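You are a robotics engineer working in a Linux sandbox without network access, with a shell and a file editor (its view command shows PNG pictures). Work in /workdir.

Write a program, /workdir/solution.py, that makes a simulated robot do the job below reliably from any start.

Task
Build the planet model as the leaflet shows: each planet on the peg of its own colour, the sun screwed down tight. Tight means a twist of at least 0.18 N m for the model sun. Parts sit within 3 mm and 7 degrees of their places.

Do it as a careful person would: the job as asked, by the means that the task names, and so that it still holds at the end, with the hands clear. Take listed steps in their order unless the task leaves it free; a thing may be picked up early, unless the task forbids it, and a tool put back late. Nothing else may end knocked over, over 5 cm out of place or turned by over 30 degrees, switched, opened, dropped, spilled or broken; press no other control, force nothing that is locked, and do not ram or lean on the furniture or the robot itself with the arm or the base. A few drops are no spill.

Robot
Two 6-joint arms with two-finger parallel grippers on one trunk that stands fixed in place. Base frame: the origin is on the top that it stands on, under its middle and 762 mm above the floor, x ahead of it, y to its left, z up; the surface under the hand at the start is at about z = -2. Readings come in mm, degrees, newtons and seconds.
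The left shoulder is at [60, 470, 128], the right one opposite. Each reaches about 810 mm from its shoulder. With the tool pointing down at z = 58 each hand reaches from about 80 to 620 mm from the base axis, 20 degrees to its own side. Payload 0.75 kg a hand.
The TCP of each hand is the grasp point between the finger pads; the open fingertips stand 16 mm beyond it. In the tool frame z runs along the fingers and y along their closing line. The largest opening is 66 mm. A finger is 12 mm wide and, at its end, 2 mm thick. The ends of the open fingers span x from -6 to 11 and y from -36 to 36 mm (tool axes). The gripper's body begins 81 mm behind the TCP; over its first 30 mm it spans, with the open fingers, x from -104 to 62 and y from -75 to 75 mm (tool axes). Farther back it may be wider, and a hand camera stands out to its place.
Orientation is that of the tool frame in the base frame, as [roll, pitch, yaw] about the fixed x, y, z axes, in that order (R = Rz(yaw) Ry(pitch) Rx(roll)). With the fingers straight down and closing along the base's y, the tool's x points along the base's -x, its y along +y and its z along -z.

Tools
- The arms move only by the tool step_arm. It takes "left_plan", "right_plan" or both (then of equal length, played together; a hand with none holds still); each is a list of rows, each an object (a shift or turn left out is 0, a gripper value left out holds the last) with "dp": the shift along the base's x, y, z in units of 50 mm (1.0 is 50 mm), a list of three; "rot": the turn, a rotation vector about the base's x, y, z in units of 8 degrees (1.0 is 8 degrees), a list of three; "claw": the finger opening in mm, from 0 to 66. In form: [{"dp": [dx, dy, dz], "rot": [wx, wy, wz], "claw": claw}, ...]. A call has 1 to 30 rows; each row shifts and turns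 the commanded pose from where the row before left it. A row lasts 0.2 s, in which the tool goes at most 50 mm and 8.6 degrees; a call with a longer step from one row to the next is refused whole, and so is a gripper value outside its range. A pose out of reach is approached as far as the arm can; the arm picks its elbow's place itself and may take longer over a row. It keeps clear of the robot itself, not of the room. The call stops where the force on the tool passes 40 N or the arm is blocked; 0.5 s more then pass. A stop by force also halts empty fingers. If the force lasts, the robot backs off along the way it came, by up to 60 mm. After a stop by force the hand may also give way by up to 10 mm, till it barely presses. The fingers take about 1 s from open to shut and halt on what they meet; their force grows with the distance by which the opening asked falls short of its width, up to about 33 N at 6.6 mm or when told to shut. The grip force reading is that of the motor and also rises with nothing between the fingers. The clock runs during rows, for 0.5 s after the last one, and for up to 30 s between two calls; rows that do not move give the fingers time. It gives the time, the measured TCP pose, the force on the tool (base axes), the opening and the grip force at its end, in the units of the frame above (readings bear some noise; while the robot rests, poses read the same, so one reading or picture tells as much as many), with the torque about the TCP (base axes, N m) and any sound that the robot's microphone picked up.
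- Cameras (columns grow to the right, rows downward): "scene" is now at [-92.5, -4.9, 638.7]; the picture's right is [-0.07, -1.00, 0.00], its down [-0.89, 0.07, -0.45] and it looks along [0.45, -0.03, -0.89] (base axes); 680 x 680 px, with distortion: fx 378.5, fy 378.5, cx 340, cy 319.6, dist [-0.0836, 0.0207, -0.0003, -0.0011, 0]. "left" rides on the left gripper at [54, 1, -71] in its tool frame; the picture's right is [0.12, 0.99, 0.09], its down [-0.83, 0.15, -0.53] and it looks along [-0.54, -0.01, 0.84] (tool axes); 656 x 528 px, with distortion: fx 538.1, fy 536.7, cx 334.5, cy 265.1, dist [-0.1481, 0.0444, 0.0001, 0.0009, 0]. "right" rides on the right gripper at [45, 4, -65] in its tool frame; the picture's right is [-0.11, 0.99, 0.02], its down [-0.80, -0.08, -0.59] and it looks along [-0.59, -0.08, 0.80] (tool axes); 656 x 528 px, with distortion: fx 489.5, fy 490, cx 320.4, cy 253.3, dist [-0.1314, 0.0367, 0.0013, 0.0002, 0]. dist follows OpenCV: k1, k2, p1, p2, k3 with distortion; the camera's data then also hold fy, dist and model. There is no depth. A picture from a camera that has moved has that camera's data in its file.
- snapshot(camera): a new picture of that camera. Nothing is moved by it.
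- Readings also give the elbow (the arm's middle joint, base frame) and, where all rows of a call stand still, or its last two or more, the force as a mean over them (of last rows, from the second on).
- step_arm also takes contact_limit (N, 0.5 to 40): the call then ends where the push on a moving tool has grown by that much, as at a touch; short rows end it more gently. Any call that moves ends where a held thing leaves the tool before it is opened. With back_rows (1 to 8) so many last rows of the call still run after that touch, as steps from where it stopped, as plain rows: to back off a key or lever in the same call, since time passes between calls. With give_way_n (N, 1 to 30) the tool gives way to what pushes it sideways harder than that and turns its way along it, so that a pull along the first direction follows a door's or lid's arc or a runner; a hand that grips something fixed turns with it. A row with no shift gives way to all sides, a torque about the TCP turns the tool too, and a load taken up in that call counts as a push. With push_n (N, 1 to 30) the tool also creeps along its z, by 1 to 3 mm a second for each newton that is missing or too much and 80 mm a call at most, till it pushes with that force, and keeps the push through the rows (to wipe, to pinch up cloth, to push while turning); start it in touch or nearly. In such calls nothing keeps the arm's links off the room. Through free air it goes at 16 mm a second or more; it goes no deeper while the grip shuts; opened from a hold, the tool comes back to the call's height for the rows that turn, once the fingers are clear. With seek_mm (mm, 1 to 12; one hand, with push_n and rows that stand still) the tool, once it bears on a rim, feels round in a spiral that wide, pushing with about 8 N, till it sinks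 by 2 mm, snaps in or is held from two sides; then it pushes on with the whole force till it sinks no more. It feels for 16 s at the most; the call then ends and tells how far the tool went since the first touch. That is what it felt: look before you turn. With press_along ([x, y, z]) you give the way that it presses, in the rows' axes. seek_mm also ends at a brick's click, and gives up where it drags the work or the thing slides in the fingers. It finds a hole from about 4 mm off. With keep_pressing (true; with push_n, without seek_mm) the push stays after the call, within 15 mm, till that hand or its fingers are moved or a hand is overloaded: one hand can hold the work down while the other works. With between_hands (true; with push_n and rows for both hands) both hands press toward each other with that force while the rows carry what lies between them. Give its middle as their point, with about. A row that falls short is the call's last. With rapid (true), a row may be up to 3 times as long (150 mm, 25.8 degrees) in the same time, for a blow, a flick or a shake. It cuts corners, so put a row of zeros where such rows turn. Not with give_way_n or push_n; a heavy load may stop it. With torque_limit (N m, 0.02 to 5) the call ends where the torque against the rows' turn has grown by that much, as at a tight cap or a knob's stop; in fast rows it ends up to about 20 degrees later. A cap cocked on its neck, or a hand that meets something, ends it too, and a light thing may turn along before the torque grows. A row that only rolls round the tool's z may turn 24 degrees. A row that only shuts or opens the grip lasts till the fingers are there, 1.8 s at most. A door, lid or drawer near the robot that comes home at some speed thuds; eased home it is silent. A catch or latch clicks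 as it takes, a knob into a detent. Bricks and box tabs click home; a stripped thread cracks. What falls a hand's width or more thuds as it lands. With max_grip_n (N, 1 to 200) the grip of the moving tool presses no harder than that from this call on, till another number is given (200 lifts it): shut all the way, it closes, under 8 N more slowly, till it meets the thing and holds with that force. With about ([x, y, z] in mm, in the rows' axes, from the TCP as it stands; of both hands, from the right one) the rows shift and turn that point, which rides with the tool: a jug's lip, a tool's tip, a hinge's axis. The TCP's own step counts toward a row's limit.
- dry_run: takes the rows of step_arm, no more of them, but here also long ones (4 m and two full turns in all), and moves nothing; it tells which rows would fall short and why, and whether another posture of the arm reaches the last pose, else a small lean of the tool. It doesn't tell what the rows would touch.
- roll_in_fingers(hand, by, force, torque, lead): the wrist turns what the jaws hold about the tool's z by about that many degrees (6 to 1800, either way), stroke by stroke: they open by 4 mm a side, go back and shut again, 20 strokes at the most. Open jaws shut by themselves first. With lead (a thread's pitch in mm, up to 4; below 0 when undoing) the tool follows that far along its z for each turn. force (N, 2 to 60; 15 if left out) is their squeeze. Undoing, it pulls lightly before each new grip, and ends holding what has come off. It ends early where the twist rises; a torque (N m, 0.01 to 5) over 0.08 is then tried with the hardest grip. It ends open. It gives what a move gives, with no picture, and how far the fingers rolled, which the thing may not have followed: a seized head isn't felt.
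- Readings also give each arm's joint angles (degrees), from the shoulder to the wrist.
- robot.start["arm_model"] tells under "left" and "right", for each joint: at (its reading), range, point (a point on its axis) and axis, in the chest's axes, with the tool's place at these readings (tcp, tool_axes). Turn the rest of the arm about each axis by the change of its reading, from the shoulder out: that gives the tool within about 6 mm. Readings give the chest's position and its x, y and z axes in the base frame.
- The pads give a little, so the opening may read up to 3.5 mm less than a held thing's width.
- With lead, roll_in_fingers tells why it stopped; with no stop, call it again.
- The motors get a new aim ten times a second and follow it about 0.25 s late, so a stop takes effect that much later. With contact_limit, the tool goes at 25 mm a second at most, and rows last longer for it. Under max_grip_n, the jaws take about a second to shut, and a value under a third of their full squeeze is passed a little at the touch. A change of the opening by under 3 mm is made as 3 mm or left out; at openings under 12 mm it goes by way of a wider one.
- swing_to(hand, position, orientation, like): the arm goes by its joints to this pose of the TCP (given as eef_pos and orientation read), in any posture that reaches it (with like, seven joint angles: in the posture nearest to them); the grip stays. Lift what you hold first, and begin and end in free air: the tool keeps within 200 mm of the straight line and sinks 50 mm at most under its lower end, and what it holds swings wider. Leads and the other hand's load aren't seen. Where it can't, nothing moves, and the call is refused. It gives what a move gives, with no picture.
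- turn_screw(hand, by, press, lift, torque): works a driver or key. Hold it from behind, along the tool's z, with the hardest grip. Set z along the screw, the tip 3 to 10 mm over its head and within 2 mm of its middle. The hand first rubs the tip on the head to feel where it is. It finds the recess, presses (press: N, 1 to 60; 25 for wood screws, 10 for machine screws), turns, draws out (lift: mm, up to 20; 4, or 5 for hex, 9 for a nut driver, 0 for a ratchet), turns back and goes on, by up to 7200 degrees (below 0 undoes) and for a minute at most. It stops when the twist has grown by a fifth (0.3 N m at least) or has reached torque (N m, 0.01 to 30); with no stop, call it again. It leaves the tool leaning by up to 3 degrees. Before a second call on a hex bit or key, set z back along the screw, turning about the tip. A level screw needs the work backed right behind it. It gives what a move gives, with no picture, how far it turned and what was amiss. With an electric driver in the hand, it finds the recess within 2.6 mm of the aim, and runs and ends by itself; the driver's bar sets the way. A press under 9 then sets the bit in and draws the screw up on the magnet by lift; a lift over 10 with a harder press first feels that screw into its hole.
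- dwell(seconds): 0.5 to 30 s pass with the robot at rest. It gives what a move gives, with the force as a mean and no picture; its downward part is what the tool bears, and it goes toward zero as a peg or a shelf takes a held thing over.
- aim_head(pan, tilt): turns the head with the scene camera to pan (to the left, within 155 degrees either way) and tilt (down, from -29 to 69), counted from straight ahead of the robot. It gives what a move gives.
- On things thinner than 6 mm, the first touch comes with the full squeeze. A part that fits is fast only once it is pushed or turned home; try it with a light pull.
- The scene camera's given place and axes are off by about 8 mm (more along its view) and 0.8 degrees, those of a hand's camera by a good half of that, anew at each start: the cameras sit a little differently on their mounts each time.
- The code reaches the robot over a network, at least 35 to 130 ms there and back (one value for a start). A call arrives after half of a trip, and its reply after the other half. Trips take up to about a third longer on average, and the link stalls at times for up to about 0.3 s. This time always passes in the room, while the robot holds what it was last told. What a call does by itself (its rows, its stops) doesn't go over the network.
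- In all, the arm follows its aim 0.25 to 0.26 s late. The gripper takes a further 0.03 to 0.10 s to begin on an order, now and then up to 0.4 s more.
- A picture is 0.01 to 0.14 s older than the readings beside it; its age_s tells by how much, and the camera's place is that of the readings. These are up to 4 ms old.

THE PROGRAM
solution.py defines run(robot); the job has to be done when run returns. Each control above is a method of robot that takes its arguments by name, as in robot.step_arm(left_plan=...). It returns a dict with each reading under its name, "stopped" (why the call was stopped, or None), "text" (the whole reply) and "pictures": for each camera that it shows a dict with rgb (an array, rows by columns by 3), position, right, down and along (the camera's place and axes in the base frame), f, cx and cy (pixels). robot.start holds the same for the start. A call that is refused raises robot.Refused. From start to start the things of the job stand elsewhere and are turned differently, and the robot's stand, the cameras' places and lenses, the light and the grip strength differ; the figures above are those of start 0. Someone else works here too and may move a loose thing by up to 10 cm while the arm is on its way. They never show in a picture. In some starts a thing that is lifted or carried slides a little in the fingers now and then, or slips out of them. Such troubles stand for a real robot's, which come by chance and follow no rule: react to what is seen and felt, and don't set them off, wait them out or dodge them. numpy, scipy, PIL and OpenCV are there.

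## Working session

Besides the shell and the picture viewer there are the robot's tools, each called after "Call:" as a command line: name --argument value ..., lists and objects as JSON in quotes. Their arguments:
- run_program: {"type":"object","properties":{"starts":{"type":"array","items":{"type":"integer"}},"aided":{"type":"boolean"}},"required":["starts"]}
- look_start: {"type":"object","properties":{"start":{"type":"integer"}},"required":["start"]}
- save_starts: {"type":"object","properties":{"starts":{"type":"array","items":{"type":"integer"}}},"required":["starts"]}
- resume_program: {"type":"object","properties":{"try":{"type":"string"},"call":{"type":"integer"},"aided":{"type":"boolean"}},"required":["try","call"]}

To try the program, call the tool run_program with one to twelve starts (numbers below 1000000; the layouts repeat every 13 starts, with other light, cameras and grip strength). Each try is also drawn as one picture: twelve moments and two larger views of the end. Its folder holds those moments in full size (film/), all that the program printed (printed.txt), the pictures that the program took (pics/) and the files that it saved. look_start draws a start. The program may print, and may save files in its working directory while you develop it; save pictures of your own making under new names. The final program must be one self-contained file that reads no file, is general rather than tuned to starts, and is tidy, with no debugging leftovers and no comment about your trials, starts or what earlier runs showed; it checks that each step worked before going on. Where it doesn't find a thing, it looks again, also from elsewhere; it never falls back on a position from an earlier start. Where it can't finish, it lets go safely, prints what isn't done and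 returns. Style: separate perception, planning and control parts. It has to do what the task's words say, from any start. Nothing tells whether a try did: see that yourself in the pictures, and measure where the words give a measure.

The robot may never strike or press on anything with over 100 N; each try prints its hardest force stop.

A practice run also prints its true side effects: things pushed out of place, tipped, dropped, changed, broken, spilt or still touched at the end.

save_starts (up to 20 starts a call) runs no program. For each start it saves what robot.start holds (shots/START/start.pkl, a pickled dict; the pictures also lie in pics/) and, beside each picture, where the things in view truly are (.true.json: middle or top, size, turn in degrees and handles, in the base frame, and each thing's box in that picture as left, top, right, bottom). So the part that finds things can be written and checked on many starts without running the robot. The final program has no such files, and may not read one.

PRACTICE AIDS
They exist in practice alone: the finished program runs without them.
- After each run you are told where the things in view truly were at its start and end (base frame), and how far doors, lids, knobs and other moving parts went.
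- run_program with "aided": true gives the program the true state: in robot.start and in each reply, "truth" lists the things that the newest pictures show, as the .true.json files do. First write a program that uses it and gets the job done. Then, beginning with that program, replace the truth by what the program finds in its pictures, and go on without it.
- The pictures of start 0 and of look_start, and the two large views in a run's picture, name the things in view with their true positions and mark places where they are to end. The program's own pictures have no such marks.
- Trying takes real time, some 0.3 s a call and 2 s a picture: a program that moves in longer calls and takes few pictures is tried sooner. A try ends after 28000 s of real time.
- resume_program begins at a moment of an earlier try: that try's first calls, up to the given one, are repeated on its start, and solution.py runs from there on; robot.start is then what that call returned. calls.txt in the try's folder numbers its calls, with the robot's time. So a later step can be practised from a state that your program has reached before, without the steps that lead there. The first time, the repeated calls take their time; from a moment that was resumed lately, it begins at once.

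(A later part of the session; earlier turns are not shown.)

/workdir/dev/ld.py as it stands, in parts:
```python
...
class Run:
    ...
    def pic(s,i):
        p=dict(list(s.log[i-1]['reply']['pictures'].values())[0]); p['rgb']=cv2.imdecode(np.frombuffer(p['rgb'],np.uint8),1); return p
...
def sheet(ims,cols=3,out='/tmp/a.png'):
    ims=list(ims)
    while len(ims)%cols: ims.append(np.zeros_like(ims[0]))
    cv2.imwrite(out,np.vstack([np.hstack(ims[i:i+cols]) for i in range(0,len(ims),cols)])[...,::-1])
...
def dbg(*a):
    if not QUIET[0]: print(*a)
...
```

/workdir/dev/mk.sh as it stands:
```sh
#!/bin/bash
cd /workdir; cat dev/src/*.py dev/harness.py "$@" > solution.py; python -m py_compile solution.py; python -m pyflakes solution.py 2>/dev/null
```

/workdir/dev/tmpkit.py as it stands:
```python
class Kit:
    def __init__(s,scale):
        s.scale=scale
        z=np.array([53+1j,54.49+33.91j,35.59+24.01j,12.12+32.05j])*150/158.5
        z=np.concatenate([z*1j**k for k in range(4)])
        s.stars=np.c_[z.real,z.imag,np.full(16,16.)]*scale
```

```bash
cd /workdir; awk '/===== sun/,/before/' runs/031_start1004/dbg.txt | grep -v "bring\|fit model\|   model" | cut -c1-140 | head -120; for f in runs/02[012]*/dbg.txt runs/031*/dbg.txt runs/019*/dbg.txt; do echo -n "$f: "; awk '/=====/{p=$3} /hover/{c[p]++} END{for(k in c) if(c[k]>1) printf "%s:%d ",k,c[k]; print ""}' $f; done
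```

```text
[238] ===== sun t 408.2 real 686 cpu 43
[238] plan right 4.6 0.0 h-0p22 h72p22
[241]   fit loose sun [-0.8  0.2  1.9  0.2 -0.3 -0. ] 0.98 125
[241]    tray 39 0.97 [0. 0. 0.]
[243]   fit loose sun [ 0.2  0.1  0.9  0.1 -0.   0. ] 0.99 131
[243]    tray 41 0.98 [0. 0. 0.]
[247] gripped 44.4 46.15
[249]    tray 27 0.81 [4.29 2.14 0.  ]
[249]   fit held sun [-0.   0.1 -0.7 -1.2  0.6  0.8] 0.96 114 1
[249] deliver 1.3 0.0 h71p22
[251]   fit held sun [ 0.   0.  -0.  -0.1  0.1 -0. ] 0.84 114 1
[253]   fit held sun [ 0.  -0.   0.   0.  -0.1  0. ] 0.89 114 1
[255] hover [-0.1  -0.03 15.58] aim [0. 0. 0.]
[256]    lower -0.6 press 0.0 1.43
[257]    lower -0.7 press 1.9 4.45
[258]    lower -0.8 press 3.6 5.69
[258] lowered [-1.97 -1.26 12.21] of 14.9 True
[261]   fit held sun [-0.   0.   0.  -1.1  0.4 -0.1] 0.84 113 1
[266] hover [ 0.51 -0.19 13.8 ] aim [0.25 0.   0.  ]
[267]    lower 1.3 press 3.2 0.02
[268]    lower 1.2 press 0.0 0.91
[269]    lower 1.2 press 3.2 4.27
[269] lowered [-3.39 -2.57 12.45] of 14.9 True
[272]   fit held sun [ 0.  -0.   0.1 -0.3  0.1 -0. ] 0.88 112 1
[277] hover [-0.99  0.3  14.04] aim [-0.5   0.25  0.  ]
[278]    lower 1.3 press 3.3 3.22
[279]    lower 1.1 press 3.8 8.96
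[279] lowered [-4.12 -2.58 12.57] of 14.9 True
[282]   fit held sun [ 0.   0.1  0.1 -2.4  0.9 -0.2] 0.9 108 1
[285] hover [ 0.1   0.21 15.65] aim [0.25 0.5  0.  ]
[286]    lower -0.5 press 0.0 1.55
[287]    lower -0.4 press 1.9 4.64
[288]    lower -0.7 press 3.6 7.58
[288] lowered [-3.97 -2.52 12.44] of 14.9 True
[291]   fit held sun [ 0.   0.1  0.1 -1.7  0.7 -0.1] 0.84 104 1
[295] hover [-0.36 -1.24 15.63] aim [-0.25 -1.    0.  ]
[296]    lower -0.4 press 1.4 4.91
[297]    lower -0.4 press 2.7 7.95
[297] lowered [-3.17 -2.69 12.64] of 14.9 True
[300]   fit held sun [ 0.   0.1  0.1 -0.3  0.5 -0.3] 0.78 101 2
[302] hover [-0.03  1.28 15.  ] aim [0.25 1.   0.  ]
[303]    lower 0.6 press 2.6 1.07
[304]    lower 0.3 press 4.1 8.61
[304] lowered [-3.63 -0.77 12.74] of 14.9 True
[307]   fit held sun [ 0.   0.   0.2 -0.1  0.2 -0.1] 0.73 102 2
[309] hover [ 0.92  0.28 15.54] aim [1. 0. 0.]
[310]    lower 0.3 press 2.0 3.54
[311]    lower 0.1 press 3.8 4.94
[311] lowered [-2.21 -1.88 13.09] of 14.9 True
[314]   fit held sun [ 0.   0.   0.1  0.2  0.2 -0.2] 0.8 102 2
[319] hover [-0.91  0.14 14.88] aim [-0.75 -0.5   0.  ]
[320]    lower 1.0 press 2.5 7.78
[320] lowered [-3.95 -1.23 13.36] of 14.9 True
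[323]   fit held sun [ 0.   0.   0.2 -0.7  0.3 -0. ] 0.86 104 1
[326] hover [ 0.59 -0.57 14.35] aim [ 0.75 -1.    0.  ]
[327]    lower -0.8 press 0.0 0.95
[328]    lower -1.9 press 0.0 1.54
[329]    lower -1.9 press 2.0 3.65
[330]    lower -1.7 press 4.0 5.99
[330] lowered [-0.74 -2.12 10.08] of 14.9 True
[333]   fit held sun [-0.  -0.1  0.1 -0.2  0.1 -0. ] 0.87 104 1
[336] hover [-0.93 -0.76 14.96] aim [-1.   -0.75  0.  ]
[337]    lower -0.0 press 0.0 0.25
[338]    lower -2.9 press 0.0 0.64
[339]    lower -3.1 press 1.9 1.59
[340]    lower -3.0 press 3.1 6.93
[340] lowered [-2.   -2.82  9.44] of 14.9 True
[341] TROUBLE the sun does not go on
[346] found model [158.  -44.2   1.3] yaw -137.8 tilt [-0.1 -0.1] <base [156, -45, 39] y-136 t0>
[346] deliver 5.7 0.0 h102p30
[349]   fit held sun [ 0.1 -0.4  0.4 -1.6 -1.6  0.8] 0.83 99 2
[351]   fit held sun [ 0.  -0.1  0.  -0.2 -0.2  0.1] 0.81 99 1
[353] hover [-0.22  0.2  13.61] aim [0. 0. 0.]
[354]    lower -1.1 press 0.0 -0.55
[355]    lower -3.1 press 0.0 0.39
[356]    lower -4.2 press 0.0 -0.13
[357]    lower -0.3 press 1.7 7.04
[357] lowered [-0.05  0.68  6.59] of 14.9 True
[358]   fit held sun [ 0.  -0.1 -0.  -0.2 -0.1  0. ] 0.87 98 1
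[358] checked [0.06 0.96 6.57] 1.14
[363]   fit on seat sun [0.  0.2 6.2 0.  0.  0. ] 0.93 74
[363] RESULT sun [-0.1 -0.1  6.2] yaw 0.0 tilt [0. 0.] <sun [156, -45, 106] y167 t0> <base [156, -45, 39] y-136 t0>
[365]   fit ball [ 0.1 -0.2 -0.4  0.  -0.  -0. ] 0.96 100 [ 0.1  -0.01  5.87] <sun [156, -45, 106] y167 t0> <base [156, -45, 39] y-136 t0>
[369] gripped 42.0 46.15
[369] before -158.7 0.02 [0.4, -3.3, 3.4] [158.4 -43.6 113. ] yaw -63.4 tilt [-0.1 -1. ]
runs/020_start45/dbg.txt: neptune:7 
runs/020_start47/dbg.txt: mercury:2 purple:2 earth:2 
runs/020_start48/dbg.txt: mars:2 saturn:4 earth:2 
runs/020_start49/dbg.txt: orange:2 venus:3 mars:3 
runs/021_start52/dbg.txt: venus:3 
runs/021_start57/dbg.txt: mercury:2 uranus:3 mars:2 
runs/021_start59/dbg.txt: saturn:2 
runs/021_start62/dbg.txt: orange:2 venus:3 white:2 uranus:2 mars:2 saturn:2 jupiter:2 
runs/021_start63/dbg.txt: sun:5 
runs/021_start64/dbg.txt: jupiter:2 
runs/022_start61/dbg.txt: saturn:4 sun:2 
runs/022_start68/dbg.txt: mercury:2 uranus:5 mars:2 neptune:2 
runs/022_start70/dbg.txt: uranus:8 saturn:3 
runs/022_start75/dbg.txt: uranus:3 neptune:2 jupiter:3 
runs/022_start76/dbg.txt: sun:2 
runs/031_start1003/dbg.txt: saturn:2 jupiter:2 
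runs/031_start1004/dbg.txt: mercury:2 sun:11 
runs/031_start1007/dbg.txt: purple:2 uranus:2 neptune:2 
runs/031_start1019/dbg.txt: saturn:2 sun:2 neptune:4 
runs/031_start103/dbg.txt: mars:2 sun:2 neptune:4 
runs/031_start104/dbg.txt: mercury:2 uranus:2 neptune:3 jupiter:2 
runs/019_start1/dbg.txt: mercury:2 pink:2 uranus:2 neptune:2 jupiter:2 
runs/019_start2/dbg.txt: mars:2 neptune:4 
runs/019_start3/dbg.txt: mercury:2 white:2 earth:6 
runs/019_start4/dbg.txt: neptune:3 
```

```bash
cd /workdir; dev/mk.sh; diff -r dev/src dev/src_032 | grep -c '^[<>]'
```

```text
32
```

Call:
run_program --starts '[218,214,219,224]' --aided true

```text
start 218: the program ran to its end; ended at 1090 s after 616 calls; force stops 0; side effects: none; picture: runs/039_start218/film.png
truly, at the start (base frame, mm): star base middle [331.0, -76.0, 31.0], turned -117.0 degrees; white orbit arm middle [234.0, 205.0, 17.0], turned 93.0 degrees; orange orbit arm middle [288.0, 227.0, 17.0], turned -81.0 degrees; pink orbit arm middle [353.0, 217.0, 17.0], turned -80.0 degrees; purple orbit arm middle [402.0, 239.0, 17.0], turned 93.0 degrees; planet mercury middle [244.0, -458.0, 11.0], turned -78.0 degrees; planet venus middle [322.0, -415.0, 12.0], turned -150.0 degrees; planet earth middle [318.0, -297.0, 13.0], turned -68.0 degrees; planet mars middle [383.0, -331.0, 12.0], turned 38.0 degrees; planet jupiter middle [329.0, -374.0, 20.0], turned 78.0 degrees; planet saturn middle [257.0, -366.0, 17.0], turned 36.0 degrees; planet uranus middle [223.0, -326.0, 15.0], turned 34.0 degrees; planet neptune middle [387.0, -268.0, 15.0], turned 97.0 degrees; planet ring middle [409.0, 127.0, 11.0], turned -78.0 degrees; model sun middle [387.0, -399.0, 30.0], turned -52.0 degrees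; crank sharpener middle [533.0, 428.0, 53.0], turned -83.0 degrees
truly, at the end (base frame, mm): star base middle [208.0, -20.0, 31.0], turned -119.0 degrees; white orbit arm middle [206.0, -25.0, 23.0], turned -119.0 degrees; orange orbit arm middle [202.0, -16.0, 35.0], turned 149.0 degrees; pink orbit arm middle [210.0, -26.0, 46.0], turned -76.0 degrees; purple orbit arm middle [213.0, -19.0, 57.0], turned 20.0 degrees; planet mercury middle [172.0, -33.0, 72.0], turned -75.0 degrees; planet venus middle [253.0, -4.0, 74.0], turned -12.0 degrees; planet earth middle [195.0, 31.0, 63.0], turned -130.0 degrees; planet mars middle [224.0, -82.0, 62.0], turned 51.0 degrees; planet jupiter middle [270.0, -57.0, 59.0], turned 121.0 degrees; planet saturn middle [133.0, 24.0, 55.0], turned 140.0 degrees; planet uranus middle [252.0, 57.0, 43.0], turned 62.0 degrees; planet neptune middle [160.0, -106.0, 42.0], turned 157.0 degrees; planet ring middle [133.0, 23.0, 61.0], turned -96.0 degrees; model sun middle [208.0, -20.0, 91.0], turned -102.0 degrees; blunt pencil middle [296.0, 425.0, -4.0], turned 93.0 degrees
The sun is tight at 0.37 N m.
The planet model is built.

start 214: the program ran to its end; ended at 1124 s after 644 calls; force stops 0; side effects: none; picture: runs/039_start214/film.png
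truly, at the start (base frame, mm): star base middle [365.0, -123.0, 37.0], turned -114.0 degrees; white orbit arm middle [275.0, 165.0, 20.0], turned -92.0 degrees; orange orbit arm middle [316.0, 171.0, 20.0], turned 89.0 degrees; pink orbit arm middle [383.0, 177.0, 20.0], turned -91.0 degrees; purple orbit arm middle [429.0, 183.0, 20.0], turned 87.0 degrees; planet mercury middle [251.0, -300.0, 16.0], turned 119.0 degrees; planet venus middle [318.0, -486.0, 18.0], turned -58.0 degrees; planet earth middle [408.0, -338.0, 18.0], turned 87.0 degrees; planet mars middle [406.0, -409.0, 17.0], turned 119.0 degrees; planet jupiter middle [326.0, -405.0, 26.0], turned -96.0 degrees; planet saturn middle [392.0, -463.0, 22.0], turned 60.0 degrees; planet uranus middle [359.0, -311.0, 21.0], turned 73.0 degrees; planet neptune middle [273.0, -444.0, 20.0], turned 88.0 degrees; planet ring middle [427.0, 72.0, 15.0], turned 108.0 degrees; model sun middle [247.0, -381.0, 36.0], turned 154.0 degrees; wooden star middle [375.0, 517.0, -1.0], turned 145.0 degrees
truly, at the end (base frame, mm): star base middle [226.0, -71.0, 37.0], turned -125.0 degrees; white orbit arm middle [223.0, -75.0, 29.0], turned -124.0 degrees; orange orbit arm middle [220.0, -66.0, 41.0], turned 143.0 degrees; pink orbit arm middle [227.0, -76.0, 53.0], turned -82.0 degrees; purple orbit arm middle [231.0, -70.0, 64.0], turned 9.0 degrees; planet mercury middle [187.0, -77.0, 80.0], turned 117.0 degrees; planet venus middle [275.0, -64.0, 82.0], turned 41.0 degrees; planet earth middle [218.0, -16.0, 70.0], turned 111.0 degrees; planet mars middle [236.0, -137.0, 69.0], turned 112.0 degrees; planet jupiter middle [287.0, -116.0, 66.0], turned -56.0 degrees; planet saturn middle [153.0, -17.0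, 62.0], turned -171.0 degrees; planet uranus middle [278.0, 6.0, 49.0], turned 116.0 degrees; planet neptune middle [169.0, -156.0, 49.0], turned 146.0 degrees; planet ring middle [153.0, -17.0, 68.0], turned 84.0 degrees; model sun middle [226.0, -71.0, 100.0], turned 8.0 degrees; blunt pencil middle [338.0, 392.0, 1.0], turned 89.0 degrees
truly, parts that move: motif dial turns from 0 (shut) to 70 (open) degrees: 0 at the start, 0 to 0 on the way, 0 at the end; bead heat press switch slides from 0 (shut) to 14 (open) mm: 0 at the start, 0 to 0 on the way, 0 at the end
The sun is tight at 0.32 N m.
Trying again: stopped in row 7 (right hand): the held thing left the tool; the commanded pose is now the measured one.
The planet model is built.

start 219: the program ran to its end; ended at 1095 s after 631 calls; force stops 0; side effects: none; picture: runs/039_start219/film.png
truly, at the start (base frame, mm): star base middle [350.0, -88.0, 31.0], turned -97.0 degrees; white orbit arm middle [241.0, 149.0, 15.0], turned 99.0 degrees; orange orbit arm middle [297.0, 183.0, 15.0], turned 96.0 degrees; pink orbit arm middle [367.0, 174.0, 15.0], turned 85.0 degrees; purple orbit arm middle [418.0, 180.0, 15.0], turned -107.0 degrees; planet mercury middle [405.0, -318.0, 11.0], turned 13.0 degrees; planet venus middle [244.0, -272.0, 12.0], turned -96.0 degrees; planet earth middle [357.0, -393.0, 13.0], turned -121.0 degrees; planet mars middle [291.0, -405.0, 12.0], turned 32.0 degrees; planet jupiter middle [358.0, -327.0, 20.0], turned -135.0 degrees; planet saturn middle [260.0, -356.0, 17.0], turned 166.0 degrees; planet uranus middle [421.0, -235.0, 15.0], turned 115.0 degrees; planet neptune middle [332.0, -270.0, 15.0], turned 89.0 degrees; planet ring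 middle [406.0, 75.0, 9.0], turned 76.0 degrees; model sun middle [433.0, -378.0, 30.0], turned 93.0 degrees; parts tray middle [321.0, 164.0, 1.0], turned -90.0 degrees
truly, at the end (base frame, mm): star base middle [230.0, -69.0, 31.0], turned -141.0 degrees; white orbit arm middle [226.0, -72.0, 24.0], turned -141.0 degrees; orange orbit arm middle [225.0, -63.0, 35.0], turned 128.0 degrees; pink orbit arm middle [229.0, -75.0, 47.0], turned -96.0 degrees; purple orbit arm middle [235.0, -70.0, 59.0], turned -6.0 degrees; planet mercury middle [191.0, -65.0, 74.0], turned 6.0 degrees; planet venus middle [278.0, -74.0, 76.0], turned 48.0 degrees; planet earth middle [236.0, -15.0, 64.0], turned -171.0 degrees; planet mars middle [223.0, -135.0, 63.0], turned 87.0 degrees; planet jupiter middle [276.0, -128.0, 60.0], turned -111.0 degrees; planet saturn middle [175.0, 1.0, 57.0], turned -73.0 degrees; planet uranus middle [301.0, -12.0, 44.0], turned 170.0 degrees; planet neptune middle [152.0, -133.0, 43.0], turned 128.0 degrees; planet ring middle [176.0, 2.0, 62.0], turned 143.0 degrees; model sun middle [230.0, -69.0, 94.0], turned -76.0 degrees; blunt pencil middle [316.0, 405.0, -5.0], turned 90.0 degrees
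truly, parts that move: motif dial turns from 0 (shut) to 70 (open) degrees: 70 at the start, 70 to 70 on the way, 70 at the end; bead heat press switch slides from 0 (shut) to 14 (open) mm: 0 at the start, 0 to 0 on the way, 0 at the end
The sun is tight at 0.38 N m.
The planet model is built.

start 224: the program ran to its end; ended at 1103 s after 621 calls; force stops 0; side effects: none; picture: runs/039_start224/film.png
truly, at the start (base frame, mm): star base middle [355.0, -3.0, 39.0], turned -80.0 degrees; white orbit arm middle [210.0, 218.0, 23.0], turned 89.0 degrees; orange orbit arm middle [261.0, 219.0, 23.0], turned -77.0 degrees; pink orbit arm middle [311.0, 263.0, 23.0], turned 101.0 degrees; purple orbit arm middle [384.0, 239.0, 23.0], turned -96.0 degrees; planet mercury middle [283.0, -261.0, 18.0], turned -111.0 degrees; planet venus middle [284.0, -419.0, 20.0], turned -66.0 degrees; planet earth middle [381.0, -389.0, 20.0], turned 149.0 degrees; planet mars middle [445.0, -308.0, 19.0], turned 92.0 degrees; planet jupiter middle [355.0, -341.0, 28.0], turned -167.0 degrees; planet saturn middle [303.0, -319.0, 24.0], turned -179.0 degrees; planet uranus middle [435.0, -270.0, 23.0], turned -7.0 degrees; planet neptune middle [386.0, -255.0, 22.0], turned -52.0 degrees; planet ring middle [376.0, 146.0, 17.0], turned 85.0 degrees; model sun middle [474.0, -380.0, 38.0], turned 64.0 degrees; parts tray middle [375.0, -327.0, 5.0], turned -87.0 degrees
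truly, at the end (base frame, mm): star base middle [231.0, 4.0, 39.0], turned -126.0 degrees; white orbit arm middle [228.0, 1.0, 31.0], turned -128.0 degrees; orange orbit arm middle [225.0, 9.0, 42.0], turned 141.0 degrees; pink orbit arm middle [232.0, -1.0, 54.0], turned -83.0 degrees; purple orbit arm middle [236.0, 6.0, 65.0], turned 13.0 degrees; planet mercury middle [194.0, -4.0, 80.0], turned -113.0 degrees; planet venus middle [278.0, 15.0, 82.0], turned 127.0 degrees; planet earth middle [225.0, 58.0, 71.0], turned -142.0 degrees; planet mars middle [240.0, -60.0, 70.0], turned 66.0 degrees; planet jupiter middle [288.0, -41.0, 67.0], turned -133.0 degrees; planet saturn middle [162.0, 59.0, 64.0], turned -125.0 degrees; planet uranus middle [288.0, 76.0, 51.0], turned -46.0 degrees; planet neptune middle [169.0, -74.0, 50.0], turned -152.0 degrees; planet ring middle [163.0, 59.0, 69.0], turned -73.0 degrees; model sun middle [231.0, 4.0, 100.0], turned 74.0 degrees; blunt pencil middle [243.0, 457.0, 3.0], turned 99.0 degrees
truly, parts that move: motif dial turns from 0 (shut) to 70 (open) degrees: 0 at the start, 0 to 0 on the way, 0 at the end; bead heat press switch slides from 0 (shut) to 14 (open) mm: 0 at the start, 0 to 0 on the way, 0 at the end
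The sun is tight at 0.37 N m.
Trying again: the model is not where it was.
Trying again: stopped in row 5 (right hand): the held thing left the tool; the commanded pose is now the measured one.
The planet model is built.
```

```bash
cd /workdir; for f in runs/039*/dbg.txt; do echo -n "$f: "; awk '/=====/{p=$3} /hover/{c[p]++} END{for(k in c) if(c[k]>1) printf "%s:%d ",k,c[k]; print ""}' $f; awk '/===== venus/,/===== earth/' $f | grep "plan\|held\|carrier\|RESULT\|fit model" | cut -c1-100 | head -12; grep "TROUBLE" $f | cut -c1-80; awk '/===== ring/,/deliver/' $f | grep "tray" | tail -1; done; python - <<'E'
exec(open('/workdir/dev/ld.py').read())
import re
ims=[]
for s in (218,214,219,224):
    t=open(f'/workdir/runs/039_start{s}/dbg.txt').read(); i=[int(x) for x in re.findall(r'\[(\d+)\]   fit held venus',t)]
    r=Run(f'039_start{s}')
    ims+=[np.ascontiguousarray(cv2.resize(r.pic(k)['rgb'],(328,264),interpolation=cv2.INTER_AREA)[::-1,::-1]) for k in i[-2:]]
sheet(ims,4)
E
```

```text
runs/039_start214/dbg.txt: mars:2 sun:2 neptune:5 
[342] plan right 1.6 0.0 h75p6 h-170p6
[352]   fit held venus [ 0.2  0.3 -0.5 -0.1  0.6 -0.2] 0.88 106 1
[354]   fit held venus [-0.1 -0.  -0.2  0.1 -0.1  0. ] 0.82 106 1
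[354]   fit model [-1.1  0.2 -0.2  0.3  0.4 -0. ] 0.47 710
[354]   fit carrier [-0.  -0.   0.2  0.1  0.   0. ] 0.86 137
[356]   fit held venus [-0.   0.1 -0.1 -0.1 -0.1 -0. ] 0.72 106 2
[356]   fit model [-0.1  0.1 -0.3  0.4 -0.  -0.1] 0.62 673
[356]   fit carrier [ 0.  -0.1  0.2 -0.   0.   0. ] 0.88 112
[363]   fit held venus [-0.1 -0.1  0.   0.1  0.1  0. ] 0.62 103 2
[368]   fit model [ 0.9 -0.2  0.6 -0.6 -0.2  0.1] 0.74 859
[368] RESULT venus [0.5 0.1 0.5] yaw 0.0 tilt [-2.7 -0.2] <venus [275, -63, 82] y41 t0> <base [226, 
[475] TROUBLE stopped in row 7 (right hand): the held thing left the tool; the c
[614]    tray 19 0.97 [ 0.   -1.43  0.  ]
runs/039_start218/dbg.txt: neptune:6 
[343] plan right 1.5 0.0 h60p6 h-162p6
[353]   fit held venus [ 0.2  0.3 -0.5  0.1 -0.1  0. ] 0.73 102 2
[355]   fit held venus [-0.1 -0.  -0.1  0.  -0.1 -0. ] 0.77 101 2
[355]   fit model [ 0.  -0.1 -0.8 -0.2 -0.  -0.1] 0.8 576
[355]   fit carrier [-0.1 -0.  -0.  -0.   0.2  0. ] 0.88 113
[357]   fit held venus [-0.2 -0.  -0.2  0.1 -0.3 -0. ] 0.73 100 2
[357]   fit model [ 0.1  0.1 -0.4  0.1 -0.1  0.1] 0.82 538
[357]   fit carrier [-0.1  0.  -0.1  0.  -0.  -0. ] 0.89 103
[364]   fit held venus [ 0.2  0.1  0.4 -0.9  0.3 -0.3] 0.75 102 2
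[369]   fit model [-0.   0.1  0.3 -0.1 -0.2  0.1] 0.78 690
[369] RESULT venus [ 0.4 -0.4  0.6] yaw -0.0 tilt [-2.5  0.6] <venus [252, -5, 74] y-12 t0> <base [2
[590]    tray 25 0.96 [0. 0. 0.]
runs/039_start219/dbg.txt: venus:2 mars:2 sun:4 
[379] plan right 1.5 0.0 h30p6 h174p6
[389]   fit held venus [-0.4 -0.2  0.4 -0.   0.   0. ] 0.82 102 1
[391]   fit held venus [-0.  -0.  -0.1  0.5 -0.   0.1] 0.75 102 2
[391]   fit model [ 0.6 -0.1  0.3 -0.1  0.1 -0.2] 0.65 658
[391]   fit carrier [-0.1 -0.   0.1  0.1  0.   0. ] 0.87 129
[393]   fit held venus [-0.1 -0.  -0.  -0.  -0.1 -0. ] 0.69 102 2
[393]   fit model [ 0.1  0.   0.   0.1 -0.  -0.4] 0.6 590
[393]   fit carrier [-0.2 -0.1  0.2  0.  -0.1  0. ] 0.9 92
[401]   fit held venus [ 0.1 -0.   0.1 -0.   0.2 -0. ] 0.75 102 2
[401]   fit model [ 0.2  0.  -0.1 -0.1 -0.   0. ] 0.62 626
[401]   fit carrier [-0.2  0.   0.2  0.  -0.  -0. ] 0.94 110
[409]   fit held venus [ 0.3 -0.2  0.4 -0.2 -1.7 -0.1] 0.68 104 2
[603]    tray 31 0.98 [0. 0. 0.]
runs/039_start224/dbg.txt: uranus:3 saturn:3 neptune:2 
[314] plan right 3.7 0.0 h-0p6 h-168p6
[324]   fit held venus [ 0.2 -0.2  0.4 -0.  -0.2  0. ] 0.77 102 2
[327]   fit held venus [-0.1 -0.  -0.2  0.  -0.1 -0. ] 0.76 104 2
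[327]   fit model [ 1.3  0.1 -0.   0.2  0.1  0.1] 0.72 413
[327]   fit carrier [-0.1 -0.   0.  -0.1  0.2 -0. ] 0.89 122
[329]   fit held venus [0.  0.  0.  0.1 0.  0. ] 0.72 104 2
[329]   fit model [-0.2  0.1  0.3 -0.1  0.   0.3] 0.73 414
[329]   fit carrier [-0.2  0.1 -0.1 -0.1  0.  -0.1] 0.87 105
[341]   fit held venus [ 0.  -0.   0.   0.1  0.2  0. ] 0.72 102 2
[346]   fit model [ 0.2  0.2 -0.5 -0.4 -0.3  0.1] 0.8 702
[346] RESULT venus [0.4 0.  0.4] yaw -0.0 tilt [-2.1  1.3] <venus [283, 15, 82] y125 t0> <base [236,
[490] TROUBLE the model is not where it was
[539] TROUBLE stopped in row 5 (right hand): the held thing left the tool; the c
[587]    tray 32 0.97 [0. 0. 0.]
```

View /tmp/a.png

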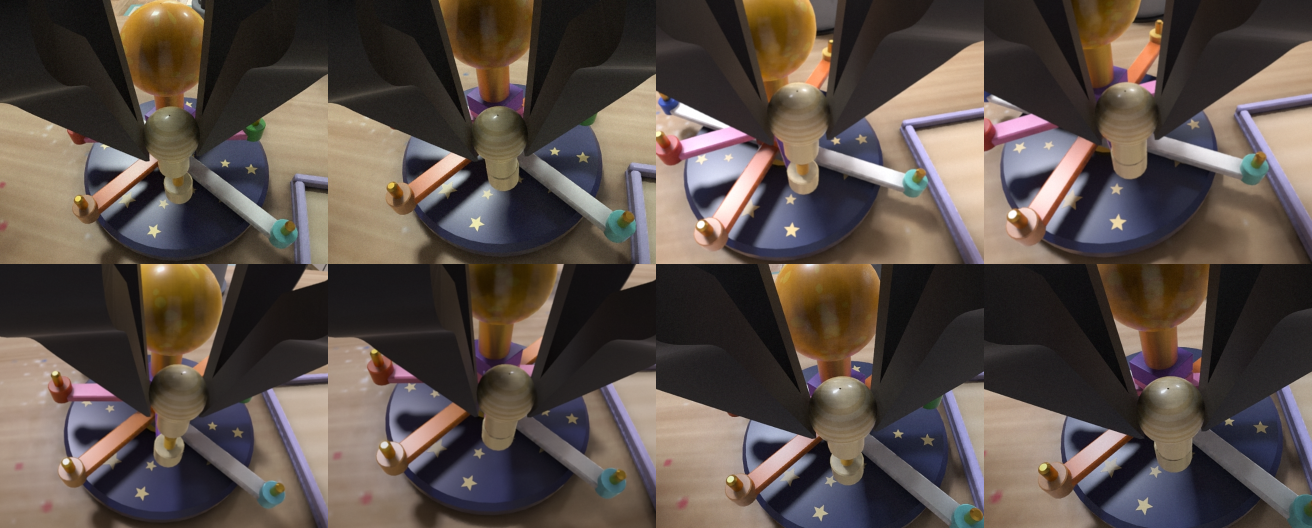

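```bash
cd /workdir; python dev/release.py; cp solution.py dev/release_040.py; cp -r dev/src dev/src_040; md5sum solution.py; diff dev/release_032.py solution.py; grep -n "open(\|pickle\|truth\|dbg\|note(" solution.py
```

```text
undefined set()
unused set()
unused attrs set()
in sample {'self'}
2470 lines
c3f7fe4997a8ad8132833200fc15fccb  solution.py
1270c1270
<         if scores.max() > 0.4:
---
>         if scores.max() > 0.6:
1375a1376,1383
> def eclipse(hand, part, release, sun, seat):
>     """The share of the space round a seat's peg that the sun hides from the hand's camera on its way to release."""
>     rim = 9 * round_about(8)
>     points = np.vstack([np.c_[rim.real, rim.imag, np.full(8, part.travel - part.foot + z)] for z in (-10, 4)])
>     eye = carry(raised(release, part.travel + 6), hand.calibration.mount[:3, 3])
>     return hidden_by(sun, eye, carry(seat, points), 2.0).mean()
> 
> 
1472a1481
>     sun = bench.shape_of({'sun'} & set(bench.mounted))
1475,1476c1484,1488
<         cramped = 0 if goal.final else max(12 - gap_to(solids, carry(tool @ held, part.surface)), 0)
<         return awkwardness(hand, tool, (part.width, part.width + 8), part.travel + 14, solids, bench) + cramped ** 2
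---
>         if goal.final:
>             penalty = 14 * eclipse(hand, part, tool, sun, goal.pose)
>         else:
>             penalty = max(12 - gap_to(solids, carry(tool @ held, part.surface)), 0) ** 2
>         return awkwardness(hand, tool, (part.width, part.width + 8), part.travel + 14, solids, bench) + penalty
2136c2148
<         if rim_before > 0.7 and bench.track_tray(view, hand.side, hand.load, 5) < 0.4:
---
>         if rim_before > 0.7 and bench.track_tray(view, hand.side, hand.load, 5) < 0.68 * rim_before:
2157c2169,2179
<         hand.slide(raised(hand.tool, max(30, threaded * (part.travel - off_seat[2] + 8))), step=8, free=not threaded)
---
>         top = raised(hand.tool, max(30, threaded * (part.travel - off_seat[2] + 8)))
>         if part.kind == 'ring' and not threaded:
>             self._wring(hand)
>         hand.slide(top, step=8, free=not threaded)
> 
>     @staticmethod
>     def _wring(hand):
>         """Twists the held ring to and fro under a light pull, since it may sit tight on its boss in the tray."""
>         ring = raised(hand.tool @ hand.held, 12)
>         turns = [ring @ pose(rot=rot_z(angle)) @ inverse(hand.held) for angle in np.radians([0, -12, 12, 0])]
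>         hand.slide(*filter(hand.reaches, turns), step=8, free=False)
```

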